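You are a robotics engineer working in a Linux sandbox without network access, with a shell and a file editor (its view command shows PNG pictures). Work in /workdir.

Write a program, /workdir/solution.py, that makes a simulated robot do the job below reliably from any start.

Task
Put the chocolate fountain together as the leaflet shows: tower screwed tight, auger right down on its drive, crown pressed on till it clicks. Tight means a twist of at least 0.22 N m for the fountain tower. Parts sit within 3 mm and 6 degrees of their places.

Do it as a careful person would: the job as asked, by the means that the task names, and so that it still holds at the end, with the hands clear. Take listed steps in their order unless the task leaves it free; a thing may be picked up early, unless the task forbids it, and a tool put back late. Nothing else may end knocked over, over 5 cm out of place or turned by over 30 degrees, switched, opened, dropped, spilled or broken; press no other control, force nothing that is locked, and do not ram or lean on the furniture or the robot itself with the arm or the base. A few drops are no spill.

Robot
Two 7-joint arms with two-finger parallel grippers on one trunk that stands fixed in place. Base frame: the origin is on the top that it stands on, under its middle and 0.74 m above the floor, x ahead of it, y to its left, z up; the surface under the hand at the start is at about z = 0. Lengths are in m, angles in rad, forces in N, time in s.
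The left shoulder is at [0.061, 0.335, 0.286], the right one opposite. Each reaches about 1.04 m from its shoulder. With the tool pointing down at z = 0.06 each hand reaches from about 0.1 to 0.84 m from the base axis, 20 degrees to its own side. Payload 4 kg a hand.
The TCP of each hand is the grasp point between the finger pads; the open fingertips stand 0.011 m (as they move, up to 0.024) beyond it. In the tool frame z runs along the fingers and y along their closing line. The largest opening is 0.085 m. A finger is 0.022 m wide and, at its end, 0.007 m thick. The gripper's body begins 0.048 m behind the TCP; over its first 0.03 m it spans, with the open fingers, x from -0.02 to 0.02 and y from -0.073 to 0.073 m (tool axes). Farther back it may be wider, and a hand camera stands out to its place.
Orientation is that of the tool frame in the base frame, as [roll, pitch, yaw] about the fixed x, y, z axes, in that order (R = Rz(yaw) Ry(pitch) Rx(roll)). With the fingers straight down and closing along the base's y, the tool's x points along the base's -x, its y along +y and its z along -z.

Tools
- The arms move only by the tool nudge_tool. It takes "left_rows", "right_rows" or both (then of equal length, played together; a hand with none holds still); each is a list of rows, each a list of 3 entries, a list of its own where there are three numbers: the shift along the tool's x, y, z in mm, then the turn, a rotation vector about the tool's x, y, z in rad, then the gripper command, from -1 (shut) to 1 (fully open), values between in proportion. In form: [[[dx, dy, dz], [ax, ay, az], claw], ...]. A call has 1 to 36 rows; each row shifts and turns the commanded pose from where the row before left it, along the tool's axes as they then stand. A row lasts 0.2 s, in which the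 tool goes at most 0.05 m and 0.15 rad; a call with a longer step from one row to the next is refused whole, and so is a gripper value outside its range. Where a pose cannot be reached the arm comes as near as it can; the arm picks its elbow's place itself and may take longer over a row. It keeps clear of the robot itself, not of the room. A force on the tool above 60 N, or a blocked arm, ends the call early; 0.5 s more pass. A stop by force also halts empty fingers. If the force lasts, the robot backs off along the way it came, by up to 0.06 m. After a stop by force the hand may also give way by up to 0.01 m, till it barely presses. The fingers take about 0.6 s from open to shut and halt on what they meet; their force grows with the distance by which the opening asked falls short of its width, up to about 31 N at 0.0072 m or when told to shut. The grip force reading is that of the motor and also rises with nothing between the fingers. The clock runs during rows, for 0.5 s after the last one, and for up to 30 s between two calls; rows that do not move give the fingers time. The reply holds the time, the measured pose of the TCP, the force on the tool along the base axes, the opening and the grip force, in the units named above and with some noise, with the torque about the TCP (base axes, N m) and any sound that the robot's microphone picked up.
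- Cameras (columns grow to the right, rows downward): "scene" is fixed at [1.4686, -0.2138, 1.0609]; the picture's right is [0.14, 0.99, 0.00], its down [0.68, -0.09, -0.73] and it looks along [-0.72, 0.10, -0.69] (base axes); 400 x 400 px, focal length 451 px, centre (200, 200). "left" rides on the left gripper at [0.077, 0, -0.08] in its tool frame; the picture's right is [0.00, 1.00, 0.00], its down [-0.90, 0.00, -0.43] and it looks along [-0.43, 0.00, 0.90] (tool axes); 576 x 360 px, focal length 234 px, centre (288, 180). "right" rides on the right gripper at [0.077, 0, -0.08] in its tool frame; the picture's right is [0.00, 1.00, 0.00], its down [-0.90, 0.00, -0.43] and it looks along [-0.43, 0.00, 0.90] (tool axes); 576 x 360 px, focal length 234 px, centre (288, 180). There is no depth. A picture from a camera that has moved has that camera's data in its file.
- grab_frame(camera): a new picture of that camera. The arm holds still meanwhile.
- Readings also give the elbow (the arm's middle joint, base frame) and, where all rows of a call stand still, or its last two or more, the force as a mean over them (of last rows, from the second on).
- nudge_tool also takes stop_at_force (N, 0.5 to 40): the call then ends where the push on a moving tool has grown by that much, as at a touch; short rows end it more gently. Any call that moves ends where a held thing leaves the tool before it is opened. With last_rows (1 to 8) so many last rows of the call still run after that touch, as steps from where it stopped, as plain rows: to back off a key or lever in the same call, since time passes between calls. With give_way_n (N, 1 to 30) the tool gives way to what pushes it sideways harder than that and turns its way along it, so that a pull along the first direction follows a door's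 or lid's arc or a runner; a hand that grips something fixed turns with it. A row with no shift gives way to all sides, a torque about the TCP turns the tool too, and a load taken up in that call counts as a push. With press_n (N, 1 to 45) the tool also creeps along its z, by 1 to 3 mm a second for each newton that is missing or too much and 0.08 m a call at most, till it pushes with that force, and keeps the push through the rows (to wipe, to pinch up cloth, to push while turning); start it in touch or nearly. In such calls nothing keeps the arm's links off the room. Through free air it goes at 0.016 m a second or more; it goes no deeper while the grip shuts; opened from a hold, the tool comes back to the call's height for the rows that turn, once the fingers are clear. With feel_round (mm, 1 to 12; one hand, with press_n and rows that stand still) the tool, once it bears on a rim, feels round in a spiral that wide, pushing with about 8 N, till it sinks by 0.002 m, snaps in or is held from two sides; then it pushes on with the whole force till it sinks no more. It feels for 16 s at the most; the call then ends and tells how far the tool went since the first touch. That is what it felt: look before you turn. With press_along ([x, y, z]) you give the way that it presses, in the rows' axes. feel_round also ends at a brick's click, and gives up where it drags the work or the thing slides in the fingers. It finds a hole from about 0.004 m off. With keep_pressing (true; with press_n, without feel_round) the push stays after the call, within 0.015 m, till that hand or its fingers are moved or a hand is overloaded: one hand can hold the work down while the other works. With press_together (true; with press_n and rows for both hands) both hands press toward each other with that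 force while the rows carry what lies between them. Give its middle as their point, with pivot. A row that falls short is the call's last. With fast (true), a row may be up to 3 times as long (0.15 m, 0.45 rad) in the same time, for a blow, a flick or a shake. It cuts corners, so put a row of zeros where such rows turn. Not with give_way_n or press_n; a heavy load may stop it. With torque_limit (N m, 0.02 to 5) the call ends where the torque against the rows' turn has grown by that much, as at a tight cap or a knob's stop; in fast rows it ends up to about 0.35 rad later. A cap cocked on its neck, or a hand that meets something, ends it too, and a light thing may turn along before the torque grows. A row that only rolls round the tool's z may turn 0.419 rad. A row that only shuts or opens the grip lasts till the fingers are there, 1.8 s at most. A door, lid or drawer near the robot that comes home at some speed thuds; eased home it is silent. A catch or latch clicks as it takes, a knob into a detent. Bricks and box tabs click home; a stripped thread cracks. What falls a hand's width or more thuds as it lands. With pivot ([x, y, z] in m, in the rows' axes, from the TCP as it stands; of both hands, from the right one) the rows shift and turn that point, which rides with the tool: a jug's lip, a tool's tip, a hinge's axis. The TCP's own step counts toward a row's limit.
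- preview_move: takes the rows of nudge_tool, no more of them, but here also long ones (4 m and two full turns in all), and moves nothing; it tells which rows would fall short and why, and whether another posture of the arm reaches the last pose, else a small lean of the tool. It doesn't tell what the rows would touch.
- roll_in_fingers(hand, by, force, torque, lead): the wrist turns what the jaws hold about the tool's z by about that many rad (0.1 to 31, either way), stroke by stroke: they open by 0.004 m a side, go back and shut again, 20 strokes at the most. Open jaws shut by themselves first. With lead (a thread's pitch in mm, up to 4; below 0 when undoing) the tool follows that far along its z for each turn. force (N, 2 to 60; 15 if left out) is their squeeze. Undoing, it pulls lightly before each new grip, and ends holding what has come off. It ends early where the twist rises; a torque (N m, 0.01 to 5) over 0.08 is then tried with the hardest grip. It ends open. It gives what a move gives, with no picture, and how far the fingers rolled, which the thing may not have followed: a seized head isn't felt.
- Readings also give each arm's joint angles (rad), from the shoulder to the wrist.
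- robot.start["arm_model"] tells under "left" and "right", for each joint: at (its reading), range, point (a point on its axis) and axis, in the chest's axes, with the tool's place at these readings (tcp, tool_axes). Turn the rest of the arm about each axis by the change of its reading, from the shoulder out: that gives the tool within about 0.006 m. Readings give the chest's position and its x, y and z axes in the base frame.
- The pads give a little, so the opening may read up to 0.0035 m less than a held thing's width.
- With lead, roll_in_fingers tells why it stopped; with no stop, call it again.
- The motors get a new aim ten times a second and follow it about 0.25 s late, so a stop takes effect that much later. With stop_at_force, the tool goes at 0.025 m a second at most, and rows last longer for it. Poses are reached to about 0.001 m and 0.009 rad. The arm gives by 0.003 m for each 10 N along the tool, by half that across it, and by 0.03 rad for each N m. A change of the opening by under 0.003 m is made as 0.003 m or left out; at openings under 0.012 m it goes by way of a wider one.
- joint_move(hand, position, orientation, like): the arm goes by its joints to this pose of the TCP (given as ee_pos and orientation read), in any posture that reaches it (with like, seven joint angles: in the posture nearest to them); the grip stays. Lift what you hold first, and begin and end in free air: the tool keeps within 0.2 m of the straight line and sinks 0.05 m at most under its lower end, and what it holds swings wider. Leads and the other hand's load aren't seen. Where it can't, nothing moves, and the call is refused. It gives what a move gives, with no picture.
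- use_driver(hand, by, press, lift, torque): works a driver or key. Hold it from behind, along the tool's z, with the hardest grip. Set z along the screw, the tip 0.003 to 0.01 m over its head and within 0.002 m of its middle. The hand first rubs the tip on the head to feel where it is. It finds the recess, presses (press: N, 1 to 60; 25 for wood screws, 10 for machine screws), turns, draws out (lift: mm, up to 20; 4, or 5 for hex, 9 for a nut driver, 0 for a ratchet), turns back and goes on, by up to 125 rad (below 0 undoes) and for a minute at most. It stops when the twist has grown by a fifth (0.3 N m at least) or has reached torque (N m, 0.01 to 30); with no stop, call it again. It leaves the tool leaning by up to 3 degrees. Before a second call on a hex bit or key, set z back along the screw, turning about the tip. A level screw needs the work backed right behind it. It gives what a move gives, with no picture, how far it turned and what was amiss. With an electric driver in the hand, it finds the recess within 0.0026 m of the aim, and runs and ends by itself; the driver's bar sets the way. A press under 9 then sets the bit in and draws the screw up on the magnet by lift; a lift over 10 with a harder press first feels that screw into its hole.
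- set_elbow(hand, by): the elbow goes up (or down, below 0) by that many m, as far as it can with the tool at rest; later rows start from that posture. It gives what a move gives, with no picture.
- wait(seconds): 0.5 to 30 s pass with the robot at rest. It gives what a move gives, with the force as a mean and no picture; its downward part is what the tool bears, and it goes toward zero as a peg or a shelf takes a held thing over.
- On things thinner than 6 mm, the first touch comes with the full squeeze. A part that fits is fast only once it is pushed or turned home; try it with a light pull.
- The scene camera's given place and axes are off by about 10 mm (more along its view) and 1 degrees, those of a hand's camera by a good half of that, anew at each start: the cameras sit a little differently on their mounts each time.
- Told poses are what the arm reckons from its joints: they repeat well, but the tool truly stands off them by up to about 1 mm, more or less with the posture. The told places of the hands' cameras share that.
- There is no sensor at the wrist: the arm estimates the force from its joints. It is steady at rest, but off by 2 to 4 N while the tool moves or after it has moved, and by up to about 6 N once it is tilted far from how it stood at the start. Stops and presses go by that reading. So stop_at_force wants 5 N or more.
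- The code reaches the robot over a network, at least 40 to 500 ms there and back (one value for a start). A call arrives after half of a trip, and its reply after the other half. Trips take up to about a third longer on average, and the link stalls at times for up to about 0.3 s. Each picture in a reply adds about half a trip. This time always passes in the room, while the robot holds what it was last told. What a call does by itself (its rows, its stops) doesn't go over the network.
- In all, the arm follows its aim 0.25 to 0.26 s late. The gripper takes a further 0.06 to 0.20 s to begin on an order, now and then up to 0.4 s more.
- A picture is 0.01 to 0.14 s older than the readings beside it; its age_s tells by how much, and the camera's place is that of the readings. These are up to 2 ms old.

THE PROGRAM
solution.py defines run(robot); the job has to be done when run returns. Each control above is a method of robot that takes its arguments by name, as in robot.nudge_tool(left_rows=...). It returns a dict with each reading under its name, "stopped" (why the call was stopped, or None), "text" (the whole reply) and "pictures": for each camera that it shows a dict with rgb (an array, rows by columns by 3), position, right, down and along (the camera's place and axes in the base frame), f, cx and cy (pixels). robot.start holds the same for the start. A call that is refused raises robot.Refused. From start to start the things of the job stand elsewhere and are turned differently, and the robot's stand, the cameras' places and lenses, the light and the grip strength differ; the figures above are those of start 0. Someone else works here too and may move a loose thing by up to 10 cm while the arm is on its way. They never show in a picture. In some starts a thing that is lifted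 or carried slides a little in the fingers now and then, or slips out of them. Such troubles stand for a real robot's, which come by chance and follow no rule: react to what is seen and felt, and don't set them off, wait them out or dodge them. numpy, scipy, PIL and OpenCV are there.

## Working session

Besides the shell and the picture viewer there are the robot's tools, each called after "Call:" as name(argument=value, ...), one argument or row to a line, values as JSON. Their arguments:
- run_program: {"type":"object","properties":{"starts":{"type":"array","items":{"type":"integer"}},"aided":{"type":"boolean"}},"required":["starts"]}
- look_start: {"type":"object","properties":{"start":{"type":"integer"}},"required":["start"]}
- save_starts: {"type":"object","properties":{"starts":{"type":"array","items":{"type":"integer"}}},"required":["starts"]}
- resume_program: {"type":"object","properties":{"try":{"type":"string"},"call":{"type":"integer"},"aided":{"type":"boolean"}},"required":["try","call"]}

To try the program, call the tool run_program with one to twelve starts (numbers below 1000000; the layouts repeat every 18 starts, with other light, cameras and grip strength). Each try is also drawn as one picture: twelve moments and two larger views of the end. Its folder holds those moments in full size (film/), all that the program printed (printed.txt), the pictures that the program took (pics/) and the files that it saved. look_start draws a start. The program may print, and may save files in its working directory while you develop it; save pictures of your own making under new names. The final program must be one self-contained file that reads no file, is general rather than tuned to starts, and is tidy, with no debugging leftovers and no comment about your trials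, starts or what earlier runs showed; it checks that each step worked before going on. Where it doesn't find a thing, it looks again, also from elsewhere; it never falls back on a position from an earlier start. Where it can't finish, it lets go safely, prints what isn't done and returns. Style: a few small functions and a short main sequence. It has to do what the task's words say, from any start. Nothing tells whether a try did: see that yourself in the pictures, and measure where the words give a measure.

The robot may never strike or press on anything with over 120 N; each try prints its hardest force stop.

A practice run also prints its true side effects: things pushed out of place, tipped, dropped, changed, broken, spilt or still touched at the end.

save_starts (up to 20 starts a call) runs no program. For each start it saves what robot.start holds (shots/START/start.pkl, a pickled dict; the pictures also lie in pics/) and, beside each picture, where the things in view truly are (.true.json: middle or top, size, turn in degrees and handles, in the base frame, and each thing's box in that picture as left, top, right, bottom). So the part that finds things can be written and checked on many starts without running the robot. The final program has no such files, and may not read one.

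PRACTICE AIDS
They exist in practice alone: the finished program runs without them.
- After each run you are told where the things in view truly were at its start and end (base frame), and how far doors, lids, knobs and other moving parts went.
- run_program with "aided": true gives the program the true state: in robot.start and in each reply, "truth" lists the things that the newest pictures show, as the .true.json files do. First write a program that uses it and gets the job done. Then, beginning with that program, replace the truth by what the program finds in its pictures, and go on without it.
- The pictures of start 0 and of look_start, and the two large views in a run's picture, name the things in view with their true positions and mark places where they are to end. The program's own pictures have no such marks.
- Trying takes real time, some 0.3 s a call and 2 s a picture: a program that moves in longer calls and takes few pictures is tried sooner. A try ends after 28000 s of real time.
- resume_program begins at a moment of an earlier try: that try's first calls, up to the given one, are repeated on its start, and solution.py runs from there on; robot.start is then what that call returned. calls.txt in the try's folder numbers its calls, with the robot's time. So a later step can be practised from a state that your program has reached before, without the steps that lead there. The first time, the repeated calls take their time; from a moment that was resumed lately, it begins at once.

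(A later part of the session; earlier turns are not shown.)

```bash
cd /workdir; wc -l src/*.py; cat src/c_hand.py src/d_bench.py
```

```text
  345 src/a_vision.py
  106 src/b_parts.py
  137 src/c_hand.py
  167 src/d_bench.py
  313 src/e_steps.py
 1068 total


# ---------------------------------------------------------------- the hands

TRAVEL_HEIGHT = 0.32


class Trouble(Exception):
    """A step did not work; it may be tried again."""


def at_height(pose, z):
    return shifted(pose, UP * (z - pose[2, 3]))


def angle_between(a, b):
    return np.linalg.norm(turn_of(inverse(a) @ b))


def between(start, goal, share):
    turned = start @ frame(turn=share * turn_of(inverse(start) @ goal))
    return shifted(turned, share * (goal - start)[:3, 3])


def swing(old, new):
    """The least motion that brings the axis and foot of one pose onto those of another."""
    hinge = np.cross(old[:3, 2], new[:3, 2])
    angle = np.arctan2(np.linalg.norm(hinge), old[:3, 2] @ new[:3, 2])
    return frame(new[:3, 3], unit(hinge) * angle) @ frame(-old[:3, 3])


def hand_balls(opening, *load):
    """Balls (x, y, z, radius) in the tool frame that stand for the fingers, a load, the camera and the wrist."""
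    fingers = [((hull[:, None] + hull) / 2)[np.triu_indices(len(hull))] for hull in finger_hulls(opening)]
    return np.vstack([np.pad(np.vstack([*fingers, *load]), ((0, 0), (0, 1))),
                      grid([0.077], [-0.04, 0, 0.04], [-0.095], [0.025]),
                      grid([0], [0], np.arange(-0.115, -0.34, -0.04), [0.048])])


class Hand:
    def __init__(self, robot, side):
        self.robot, self.side, self.sign = robot, side, 1 if side == "left" else -1
        self.shoulder = np.array([0.061, 0.335 * self.sign, 0.286])
        self.home = self.pointing_down([0.38, 0.46 * self.sign, 0.42])
        self.mount = np.eye(4)      # where the camera truly sits, seen from its told pose
        self.part = self.held = None        # what the fingers hold, and its pose in the tool frame
        self.claw, self.heard = 1.0, ""
        self.read(robot.start)

    def read(self, reply):
        turn = Rotation.from_euler("xyz", reply[self.side + "_orientation"]).as_rotvec()
        self.pose, self.opening = frame(reply[self.side + "_ee_pos"], turn), reply[self.side + "_opening"]
        self.wrist = self.sign * reply[self.side + "_joint angles"][6]
        self.heard += str(reply.get("heard", ""))

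    def look(self):
        return View(self.robot.grab_frame(camera=self.side)["pictures"][self.side], self)

    def pointing_down(self, place, turn=0):
        """Fingers down at a place, with the camera on the side away from the shoulder, or turned from there."""
        x, y, _ = place - self.shoulder
        return frame(place, UP * (np.arctan2(y, x) + turn)) @ DOWN

    def strain(self, pose):
        """How awkward a pose is for this arm. The right one has to stay high, for the leaflet stands on its side."""
        wrist = placed(pose, -0.317 * UP)
        return np.square([(np.linalg.norm(wrist - self.shoulder) - 0.5) / 0.15,
                          angle_between(pose, self.pointing_down(wrist)) / 1.8,
                          max(0, 0.1 - self.sign * wrist[1]) / 0.2,
                          max(0, 0.32 - wrist[2]) / 0.05 * (self.side == "right")]).sum()

    def rows(self, path, step, turn):
        rows = []
        for start, goal in zip([self.pose, *path], path):
            way, twist = (goal - start)[:3, 3], turn_of(inverse(start) @ goal)
            count = int(max(np.linalg.norm(way) / step, np.linalg.norm(twist) / turn)) + 1
            for k in range(count):
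                shift = way @ between(start, goal, k / count)[:3, :3] * 1000 / count
                rows.append([shift.tolist(), (twist / count).tolist(), self.claw])
        return rows

    def reaches(self, *path):
        try:
            return "every row is in reach" in self.robot.preview_move(
                **{self.side + "_rows": self.rows(path, 1, 4)})["text"]
        except self.robot.Refused:
            return False

    def play(self, rows, **options):
        """Runs rows and tells why they were stopped, if they were."""
        for first in range(0, len(rows), 36):
            reply = self.robot.nudge_tool(**{self.side + "_rows": rows[first:first + 36]}, **options)
            self.read(reply)
            if self.part and self.opening < 0.4 * self.part.width:
                part, self.part = self.part, None
                raise Trouble(f"the {part.name} slipped out of the fingers")
            if reply["stopped"]:
                return reply["stopped"]
        return None

    def go(self, *path):
        """Moves through free air."""
        stop = self.play(self.rows(path, 0.03 if self.part else 0.04, 0.13))
        if stop or distance(self.pose, path[-1]) > 0.012:
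            raise Trouble(f"the {self.side} hand did not arrive: {stop}")

    def creep(self, goal, force=7):
        """Moves slowly, no farther than to a touch."""
        return self.play(self.rows([goal], 0.005, 0.03), stop_at_force=force)

    def spin(self, angle, step=0.2, **options):
        count = int(abs(angle) / step) + 1
        return self.play([[[0, 0, 0], [0, 0, float(angle / count)], self.claw]] * count, **options)

    def unwind(self):
        self.spin(-self.wrist)

    def press(self, force, rows=4, **options):
        still = [[0, 0, 0], [0, 0, 0], self.claw]
        return self.play([still] * rows, press_n=force, press_along=(-self.pose[2, :3]).tolist(), **options)

    def fingers(self, opening):
        self.part, self.claw = None, float(np.clip(opening / 0.0425 - 1, -1, 1))
        self.spin(0)

    def close_on(self, part):
        self.fingers(0)
        if abs(self.opening - part.width) > 0.0025 + 0.05 * part.width:
            self.fingers(part.width + 0.02)
            raise Trouble(f"the fingers missed the {part.name}")

    def back_off(self, by=0.07):
        self.go(self.pose @ frame(-by * UP))

    def bulk(self):
        """Balls that stand for the hand as it is, with what it holds."""
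        return hand_balls(self.opening, *([placed(self.held, self.part.shape.hull)] if self.part else []))


# ---------------------------------------------------------------- what is where

LOOKOUTS = [(0.42, -0.05), (0.22, 0.08), (0.6, -0.25), (0.3, 0.26), (0.28, -0.15), (0.5, 0.1), (0.12, 0.12)]
ROBOT_COLUMNS = [(0, 0, 0.025), (0.061, 0.335, 0.05), (0.061, -0.335, 0.05)]


class Bench:
    """The two hands, the fountain as far as it is built, and the loose parts as last seen."""

    def __init__(self, robot):
        self.hands = [Hand(robot, "right"), Hand(robot, "left")]
        self.axis, self.built, self.loose, self.hints = None, [], {}, {}

    def seat(self, part, above=0):
        return self.axis @ frame(UP * (part.seat + above))

    def top(self):
        return max(0.101, *(part.seat + part.shape.height for part in self.built))

    def room(self, balls, poses, ignore=None):
        """The least distance between these balls, carried through the poses, and the things on the table."""
        points, radii = np.vstack([placed(pose, balls[:, :3]) for pose in poses]), np.tile(balls[:, 3], len(poses))
        things = [(part, self.seat(part)) for part in self.built] + list(self.loose.items())
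        gaps = [part.shape.gaps(placed(inverse(pose), points)) for part, pose in things if part is not ignore]
        gaps += [np.linalg.norm(points[:, :2] - column, axis=1) - radius for *column, radius in ROBOT_COLUMNS]
        return (np.array(gaps) - radii).min()

    def route(self, hand, goal):
        """Up, across and down: high over everything with an empty hand, no higher than needed with a load."""
        if distance(hand.pose, goal) < 0.02 and angle_between(hand.pose, goal) < 0.1:
            return [goal]
        lowest_way = max(hand.pose[2, 3], goal[2, 3], 0 if hand.part else TRAVEL_HEIGHT)
        for height in lowest_way + np.arange(0, 0.3, 0.03):
            path = [at_height(hand.pose, height), at_height(goal, height), goal]
            if self.room(hand.bulk(), [between(*path[:2], share) for share in np.linspace(0, 1, 14)]) > 0.015:
                return path
        return [at_height(hand.pose, lowest_way + 0.1), at_height(goal, lowest_way + 0.1), goal]

    def park(self, hand):
        if distance(hand.pose, hand.home) > 0.02:
            hand.go(*self.route(hand, hand.home))

    def first_in_reach(self, options, what):
        """Of (cost, hand, poses to pass), the cheapest that the arm can do; the other hand makes way."""
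        for _, hand, poses in sorted(options, key=lambda option: option[0])[:60]:
            self.park(self.hands[hand is self.hands[0]])
            if hand.reaches(*self.route(hand, poses[0]), *poses[1:]):
                return hand, poses
        raise Trouble(f"no hand reaches {what}")

    def overlook(self, spot, hands=None):
        """Two pictures from high above a spot, a hand's width apart."""
        options = [(hand.strain(pose) + (np.linalg.norm(aside) / 0.06) ** 2, hand, [pose @ frame(step), pose])
                   for hand in hands or self.hands for aside in square(0.12, 0.06)
                   for pose in [hand.pointing_down(aside + [spot[0], spot[1], TRAVEL_HEIGHT])]
                   for step in [(0.06, 0.06 * hand.sign, 0)]]
        hand, poses = self.first_in_reach(options, "a place to look from")
        hand.go(*self.route(hand, poses[0]))
        hand.fingers(0.085)
        first = hand.look()
        hand.go(poses[1])
        return [hand.look(), first]

    def survey(self, views):
        """Notes the upright loose parts that the pictures clearly show, and blanks out all known parts in them."""
        for part in (BASE, BASIN, *TIERS, TOWER, AUGER, CROWN):
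            if part not in self.built:
                support, pose = scan(views, part, 0)
                if support > part.enough:
                    self.loose[part] = pose
            pose = self.seat(part) if part in self.built else self.loose.get(part)
            for view in views if pose is not None else []:
                view.blank(placed(pose, part.shape.hull))

    def lose(self, part, near):
        self.loose.pop(part, None)
        self.hints[part] = near[:2]

    def find(self, part):
        """Where a loose part is: looks where it was last, then all over the table, for any way that it can rest."""
        hint, best = [self.hints.pop(part)] if part in self.hints else [], (0.7 * part.enough, None)
        for spot in [*hint, *LOOKOUTS[1:], LOOKOUTS[0]]:
            if part in self.loose or best[0] > part.enough:
                break
            with suppress(Trouble):
                views = self.overlook(spot)
                self.survey(views)
                if part not in self.loose:
                    best = max([best] + [scan(views, part, tilt) for tilt in part.rests], key=lambda hit: hit[0])
        if part not in self.loose and best[1] is None:
            raise Trouble(f"the {part.name} is nowhere to be seen")
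        return self.loose.setdefault(part, best[1])

    def find_base(self, hand):
        for spot in ([] if self.axis is None else [self.axis[:2, 3]]) + LOOKOUTS:
            support, pose = spot_base(self.overlook(spot, [hand])[0], [0.4, 0], 0.42)
            if support > BASE.enough:
                self.axis, self.built = frame(pose[:3, 3] * [1, 1, 0]), [BASE]
                return
        raise Trouble("the base is nowhere to be seen")

    def track_fountain(self, view):
        """Measures the fountain's axis anew and tells how far it has moved."""
        shape, spread = Shape(*loops_in_place(self.built)), [0.003, 0.003, 0.001, 0.003, 0.003, 1e-6]
        support, pose = search([view], shape, [self.axis], square(0.012, 0.002), spread)
        if support < 0.3:
            poses = [shifted(self.axis, spot) for spot in square(0.15, 0.05)]
            support, pose = search([view], shape, poses, square(0.026, 0.002), spread)
        if support < 0.3:
            raise Trouble("the fountain is not where it was")
        if BASIN in self.built:
            core = BOSS if TOWER not in self.built else Shape(*loops_in_place(self.built[2:]))
            support, exact = refine([view], core, pose, [0.001, 0.001, 0.0005, 0.002, 0.002, 1e-6])
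            pose = exact if support > 0.35 else pose
        old, self.axis = self.axis, frame(placed(pose, UP * (self.top() - 0.03)) * [1, 1, 0])
        return distance(old, self.axis)


def spot_base(view, near, reach):
    """The base in the picture of a camera whose mount is only roughly known."""
    poses = [frame(spot + [*near, 0]) for spot in square(reach, 0.06)]
    shifts = grid(span(0.03, 0.003), span(0.03, 0.003), span(0.02, 0.008))
    return search([view], BASE.shape, poses, shifts, [0.005] * 3 + [0.02] * 3, keep=3)


def fit_mount(hand, views, sightings):
    """The camera mount and the place of the base that agree with all the views."""
    def scene(x):
        mount, base = inverse(frame(x[:3], x[3:6])), frame([*(sightings[0][:2, 3] + x[6:]), 0])
        return [(view, BASE.shape, mount @ inverse(view.told) @ base) for view in views]

    def misses(x):
        wanted = [placed(inverse(view.camera) @ pose, 0.07 * UP) for view, pose in zip(views, sightings)]
        errors = np.array([placed(seen, 0.07 * UP) for *_, seen in scene(x * spread)]) - wanted
        return np.r_[errors.ravel() / 0.0007, x]

    spread = np.array([0.006, 0.006, 0.01, 0.01, 0.01, 0.01, 0.02, 0.02])
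    x = least_squares(misses, np.zeros(8)).x * spread
    x += fit(lambda more: scene(x + more), spread)
    hand.mount = frame(x[:3], x[3:6])
    return frame([*(sightings[0][:2, 3] + x[6:]), 0])


def calibrate(bench, hand):
    """Finds how a hand's camera sits on its mount, from pictures of the base taken from several sides."""
    stations = [((0, 0, 0.21), 0), ((-0.05, 0.05, 0.21), 1.2), ((0.05, 0.06, 0.21), -1.2),
                ((-0.06, 0.1, 0.36), -0.5), ((0.05, -0.08, 0.34), 0.7), ((-0.07, -0.02, 0.22), 0)]
    for _ in range(4):
        bench.find_base(hand)
        views, sightings = [], []
        for offset, turn in stations:
            pose = hand.pointing_down(bench.axis[:3, 3] + offset, turn)
            if hand.reaches(pose):
                hand.go(pose)
                view = hand.look()
                support, seen = spot_base(view, bench.axis[:2, 3], 0)
                if support < BASE.enough:
                    break
                views.append(view)
                sightings.append(seen)
        if len(views) >= 4:
            bench.axis = fit_mount(hand, views, sightings)
            if min(view.support(BASE.shape, bench.axis) for view in views) > 0.4:
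                return
    raise Trouble(f"the {hand.side} camera could not be calibrated")
```

```bash
cd /workdir; cat src/e_steps.py
```

```text
# ---------------------------------------------------------------- taking and putting

def lean_of(tool):
    return 180 - tilt_of(tool)


def before(tool):
    """Where the hand waits before it moves in on a grip."""
    return shifted(tool @ frame(-0.02 * UP), 0.035 * UP)


def crowding(room):
    return max(0, 0.03 - room) / 0.008 + 20 * (room < 0.002)


def landings(bench, hand, part, held):
    """The ways round in which a hand can set a part on the fountain: (cost, pose above it, pose at the seat)."""
    balls = hand_balls(part.width + 0.018)
    poses = [bench.seat(part) @ frame(turn=UP * spin) @ inverse(held) for spin in np.arange(24) * np.pi / 12]
    return [(hand.strain(pose) + crowding(bench.room(balls, [pose], ignore=part)),
             shifted(pose, UP * (bench.top() + 0.02 - part.seat)), pose) for pose in poses]


def ranked(ways, start):
    """The landings for a hand that comes from a pose, best first."""
    return sorted([(cost + 0.6 * angle_between(start, hover) ** 2, hover, seated) for cost, hover, seated in ways],
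                  key=lambda way: way[0])


def choose_grip(bench, part, pose):
    """The hand and the tool pose that take a part to its seat with the most room and the least strain."""
    level, balls, options = np.arctan2(pose[2, 1], pose[2, 0]), hand_balls(part.width + 0.02), []
    for hand, grip_pose in product(bench.hands, part.grips):
        ways = landings(bench, hand, part, inverse(grip_pose))
        for spin in level + np.arange(24) * np.pi / 12:
            tool = pose @ frame(turn=UP * spin) @ grip_pose
            floor = (placed(tool, balls[:, :3])[:, 2] - balls[:, 3]).min() - lowest(part, pose)
            room = bench.room(balls, [tool, before(tool), shifted(before(tool), 0.05 * UP)], ignore=part)
            if lean_of(tool) < 78 and floor > -0.003 and room > 0.002:
                outward = unit(tool[:2, 3] - pose[:2, 3]) @ unit(pose[:2, 3] - bench.axis[:2, 3]) * (part is BASIN)
                cost = hand.strain(tool) + crowding(room) + 4 * outward + 8 * (grip_pose is not part.grips[0])
                options += [(cost + later, hand, [before(tool), tool, at_height(tool, hover[2, 3]), hover, seated])
                            for later, hover, seated in ranked(ways, tool)[:4:3]]
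    hand, poses = bench.first_in_reach(options, f"the {part.name}")
    return hand, poses[1]


def close_look(hand, part, pose):
    """The exact pose of a part that is expected at a pose, or None."""
    views, pivot = [hand.look()], pose @ frame(UP * part.shape.height / 2)
    poses = [pivot @ frame(turn=turn) @ inverse(pivot) @ pose for turn in square(0.08, 0.08)]
    shifts = grid(span(0.016, 0.002), span(0.016, 0.002), span(0.006, 0.003))
    support, seen = settled(views, part, *search(views, part.shape, poses, shifts, [0.002] * 3 + [0.04] * 3))
    return seen if support > 0.72 * part.enough else None


def take(bench, part):
    """Goes to a loose part, makes sure that it lies still, grips it and lifts it a little."""
    pose = bench.find(part)
    hand, tool = choose_grip(bench, part, pose)
    hand.fingers(max(part.width + 0.02, 0.034))
    for _ in range(4):
        hand.go(*bench.route(hand, before(tool)))
        seen = close_look(hand, part, pose)
        if seen is None:
            break
        tool, last = swing(pose, seen) @ tool, tool
        pose = bench.loose[part] = seen
        if distance(tool, last) < 0.002:
            hand.creep(tool, 8)
            hand.close_on(part)
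            hand.part, hand.held = part, inverse(hand.pose) @ bench.loose.pop(part)
            bench.origin = pose
            hand.go(shifted(hand.pose, 0.03 * UP))
            return hand
    bench.lose(part, middle(part, pose))
    raise Trouble(f"the {part.name} is not where it was seen")


def measure_held(hand):
    """Measures how the part sits in the fingers, and returns the picture with the part blanked out."""
    view, shape = hand.look(), hand.part.shape
    expected, pivot = hand.pose @ hand.held, hand.pose @ frame(0.012 * UP)
    turns = grid([0], span(0.4, min(0.05, 0.003 / shape.height)), span(0.15, 0.05) if hand.part is BASIN else [0])
    poses = [pivot @ frame(turn=turn) @ inverse(pivot) @ expected for turn in turns]
    shifts = grid(span(0.009, 0.0015), span(0.0015, 0.0015), span(0.015, 0.0015)) @ hand.pose[:3, :3].T
    spread = [0.002, 0.0007, 0.002, 0.02, 0.04, 0.04]
    unmoved, best = refine([view], shape, expected, spread, pivot), search([view], shape, poses, shifts, spread, pivot)
    support, pose = best if best[0] > unmoved[0] + 0.03 else unmoved
    if support < 0.65 * hand.part.enough:
        raise Trouble(f"the {hand.part.name} does not sit right in the fingers")
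    hand.held = inverse(hand.pose) @ pose
    view.blank(placed(pose, shape.hull))
    return view


def viewpoint(bench, hand, hover):
    """A pose, turned like `hover` if that lets the camera look down, from which it sees the fountain beside its load."""
    turned = hover if hover[2, :3] @ [-0.43, 0, 0.9] < -0.3 else hand.pose
    camera, side = turned[:3, :3] @ [0.077, 0, -0.08], middle(hand.part, hand.held)[1]
    poses = []
    for way in [-np.sign(side)] if abs(side) > 0.04 else [-1, 1]:
        for depth in np.arange(0.18, 0.45, 0.02):
            place = bench.axis[:3, 3] + UP * (bench.top() - 0.04) - turned[:3, :3] @ [-0.25, 0.55 * way, 1] * depth
            pose = shifted(turned, place - camera - turned[:3, 3])
            if lowest(hand.part, pose @ hand.held) > 0.12 and bench.room(hand.bulk(), [pose]) > 0.025:
                break
        poses.append(pose)
    return min(poses, key=lambda pose: distance(pose, hand.pose))


def aimed(bench, hand, tool, height):
    """The pose nearest to `tool` with the held part upright on the fountain's axis and its foot at a height."""
    return swing(tool @ hand.held, at_height(bench.axis, height)) @ tool


def centred(bench, hand, height):
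    """The hand's pose, shifted so that the held part's foot is on the fountain's axis at a height."""
    return shifted(hand.pose, (at_height(bench.axis, height) - hand.pose @ hand.held)[:3, 3])


def carry(bench, hand, part):
    """Brings the held part over the fountain, whose place it measures on the way."""
    for _ in range(5):
        options = [(cost, hand, [viewpoint(bench, hand, hover), hover, seated])
                   for cost, hover, seated in ranked(landings(bench, hand, part, hand.held), hand.pose)[:12]]
        _, (lookout, hover, _) = bench.first_in_reach(options, f"the place of the {part.name}")
        hand.go(*bench.route(hand, lookout))
        if bench.track_fountain(measure_held(hand)) < 0.003:
            hand.go(*bench.route(hand, aimed(bench, hand, hover, bench.top() + 0.02)))
            measure_held(hand)
            hand.go(aimed(bench, hand, hand.pose, bench.top() + 0.015))
            return
    raise Trouble("the fountain does not stand still")


def lower(bench, hand, part):
    """Lowers the held part down the axis, feeling for the way where it catches; tells whether it got down."""
    rest, slack = part.seat + part.proud, 0.016 if part is AUGER else 0.0025
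    if not hand.creep(centred(bench, hand, part.entry + 0.005), 6):
        hand.creep(centred(bench, hand, rest - 0.003), 6)
    for _ in range(2):
        if (hand.pose @ hand.held)[2, 3] > rest + slack:
            hand.press(8, feel_round=4)
    return (hand.pose @ hand.held)[2, 3] < rest + slack


def let_go(hand):
    hand.fingers(max(hand.opening + 0.018, 0.034))
    hand.back_off()


def put(bench, hand, part):
    for _ in range(3):
        carry(bench, hand, part)
        if lower(bench, hand, part):
            let_go(hand)
            return
        hand.creep(shifted(hand.pose, UP * (bench.top() + 0.02 - (hand.pose @ hand.held)[2, 3])), 15)
    raise Trouble(f"the {part.name} does not go down")


def put_back(bench, hand):
    """Sets the held part down where it was taken from."""
    part = hand.part
    tool = swing(hand.pose @ hand.held, bench.origin) @ hand.pose
    hand.go(*bench.route(hand, shifted(tool, 0.03 * UP)))
    hand.creep(shifted(tool, -0.01 * UP))
    let_go(hand)
    bench.lose(part, middle(part, bench.origin))


def inspect(bench, hand, part):
    """The pose of a part that should be on the fountain, or None if it is not seen there."""
    view = hand.look()
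    if part is not BASIN:
        bench.track_fountain(view)
    seat, shape = bench.seat(part), AUGER_TOP if part is AUGER else part.shape
    shifts = grid(span(0.0015, 0.0015), span(0.0015, 0.0015), np.arange(-0.002, 0.05, 0.002))
    support, pose = search([view], shape, [seat], shifts, [0.0003, 0.0003, 0.003, 1e-4, 1e-4, 1e-4])
    if shape.height < 0.1:
        poses = [seat @ frame(turn=turn) for turn in square(0.24, 0.12)]
        shifts = grid(span(0.01, 0.002), span(0.01, 0.002), np.arange(0, 0.05, 0.002))
        askew = search([view], shape, poses, shifts, [0.002] * 3 + [0.04] * 3)
        support, pose = askew if askew[0] > support + 0.12 else (support, pose)
    return pose if support > 0.3 else None


def sits(part, pose):
    return pose[2, 3] < part.seat + (0.002 if part is TOWER else 0.0045) and tilt_of(pose) < 5


# ---------------------------------------------------------------- driving parts home

def from_above(bench, height, opening):
    """Brings a hand, fingers down, over the fountain's axis, and returns it with its pose at that height."""
    options = [(hand.strain(pose), hand, [shifted(pose, 0.05 * UP), pose]) for hand in bench.hands
               for pose in [hand.pointing_down(bench.axis[:3, 3] + UP * height)]]
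    hand, (above, _) = bench.first_in_reach(options, "the fountain's top")
    hand.go(*bench.route(hand, above))
    hand.fingers(opening)
    bench.track_fountain(hand.look())
    return hand, hand.pointing_down(bench.axis[:3, 3] + UP * height)


def resists(hand):
    """Whether a slow turn is stopped by the twist; a small turn ahead of it takes up the joints' friction."""
    hand.spin(0.03, press_n=20)
    return "torque" in str(hand.spin(0.3, step=0.02, press_n=20, torque_limit=0.35))


def screw_tight(bench, pose):
    """Turns the tower stroke by stroke until it resists, then slowly up to its twist."""
    hand, tool = from_above(bench, 0.243, 0.05)
    tool[:2, 3], tight = middle(TOWER, pose)[:2], False
    free_turns = (pose[2, 3] - TOWER.seat - 0.002) / TOWER_PITCH
    for stroke in range(1, 11):
        hand.spin(-2.1 - hand.wrist)
        hand.creep(swing(hand.pose, tool) @ hand.pose)
        hand.close_on(TOWER)
        if hand.spin(4.2, step=0.12 if stroke * 2 / 3 < free_turns else 0.06, press_n=8, torque_limit=0.35):
            tight = resists(hand) and resists(hand)
        hand.fingers(0.05)
        if tight:
            break
    hand.back_off()
    hand.unwind()
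    return hand, tight


def turn_in(bench, pose):
    """Turns the auger under a light push, so that it drops over its drive."""
    hand, tool = from_above(bench, pose[2, 3] + AUGER.shape.height + 0.008, 0.034)
    hand.creep(tool)
    hand.close_on(AUGER)
    hand.spin(1.3, step=0.1, press_n=5)
    let_go(hand)
    return hand, True


def press_on(bench, pose):
    """Presses on the crown's rim with both fingertips, harder and harder until it clicks."""
    hand, tool = from_above(bench, pose[2, 3] + CROWN.shape.height + fingertip(0.039) + 0.005, 0.039)
    hand.creep(tool)
    hand.creep(shifted(tool, -0.012 * UP), 5)
    for force in (10, 16, 24, 32):
        if "snap" not in hand.heard:
            hand.press(force, rows=6)
    hand.back_off(0.05)
    return hand, True


DRIVE_HOME = {TOWER: screw_tight, AUGER: turn_in, CROWN: press_on}


# ---------------------------------------------------------------- the job

def recover(bench):
    """Frees the hands after a step that did not work."""
    for hand in bench.hands:
        try:
            if hand.part:
                put_back(bench, hand)
        except Trouble as trouble:
            print(trouble)


def install(bench, part):
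    """Puts a part on the fountain, drives it home if it needs that, and checks that it sits."""
    pose, hand = None, None
    for _ in range(8):
        try:
            if pose is not None and part in DRIVE_HOME:
                hand, fast = DRIVE_HOME[part](bench, pose)
            else:
                hand = take(bench, part)
                hand.heard = ""
                put(bench, hand, part)
                fast = part is not TOWER and (part is not CROWN or "snap" in hand.heard)
            pose = inspect(bench, hand, part)
            if pose is None:
                bench.lose(part, bench.axis[:3, 3])
            elif fast and sits(part, pose):
                bench.loose.pop(part, None)
                bench.built.append(part)
                return
            elif part not in DRIVE_HOME or tilt_of(pose) > 12:
                bench.loose[part], pose = pose, None
        except Trouble as trouble:
            print(trouble)
            if part not in bench.loose and part not in bench.hints and hand:
                bench.lose(part, hand.pose[:3, 3])
            recover(bench)
    raise Trouble(f"the {part.name} could not be put in its place")


def run(robot):
    bench = Bench(robot)
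    try:
        for hand in bench.hands:
            hand.unwind()
        for hand in reversed(bench.hands):
            calibrate(bench, hand)
        for part in STEPS:
            install(bench, part)
        print("The fountain is put together.")
    except (Trouble, robot.Refused) as trouble:
        print(f"Stopped: {trouble}. Not done:", ", ".join(part.name for part in STEPS if part not in bench.built))
    for hand in bench.hands:
        with suppress(Trouble, robot.Refused):
            bench.park(hand)
```

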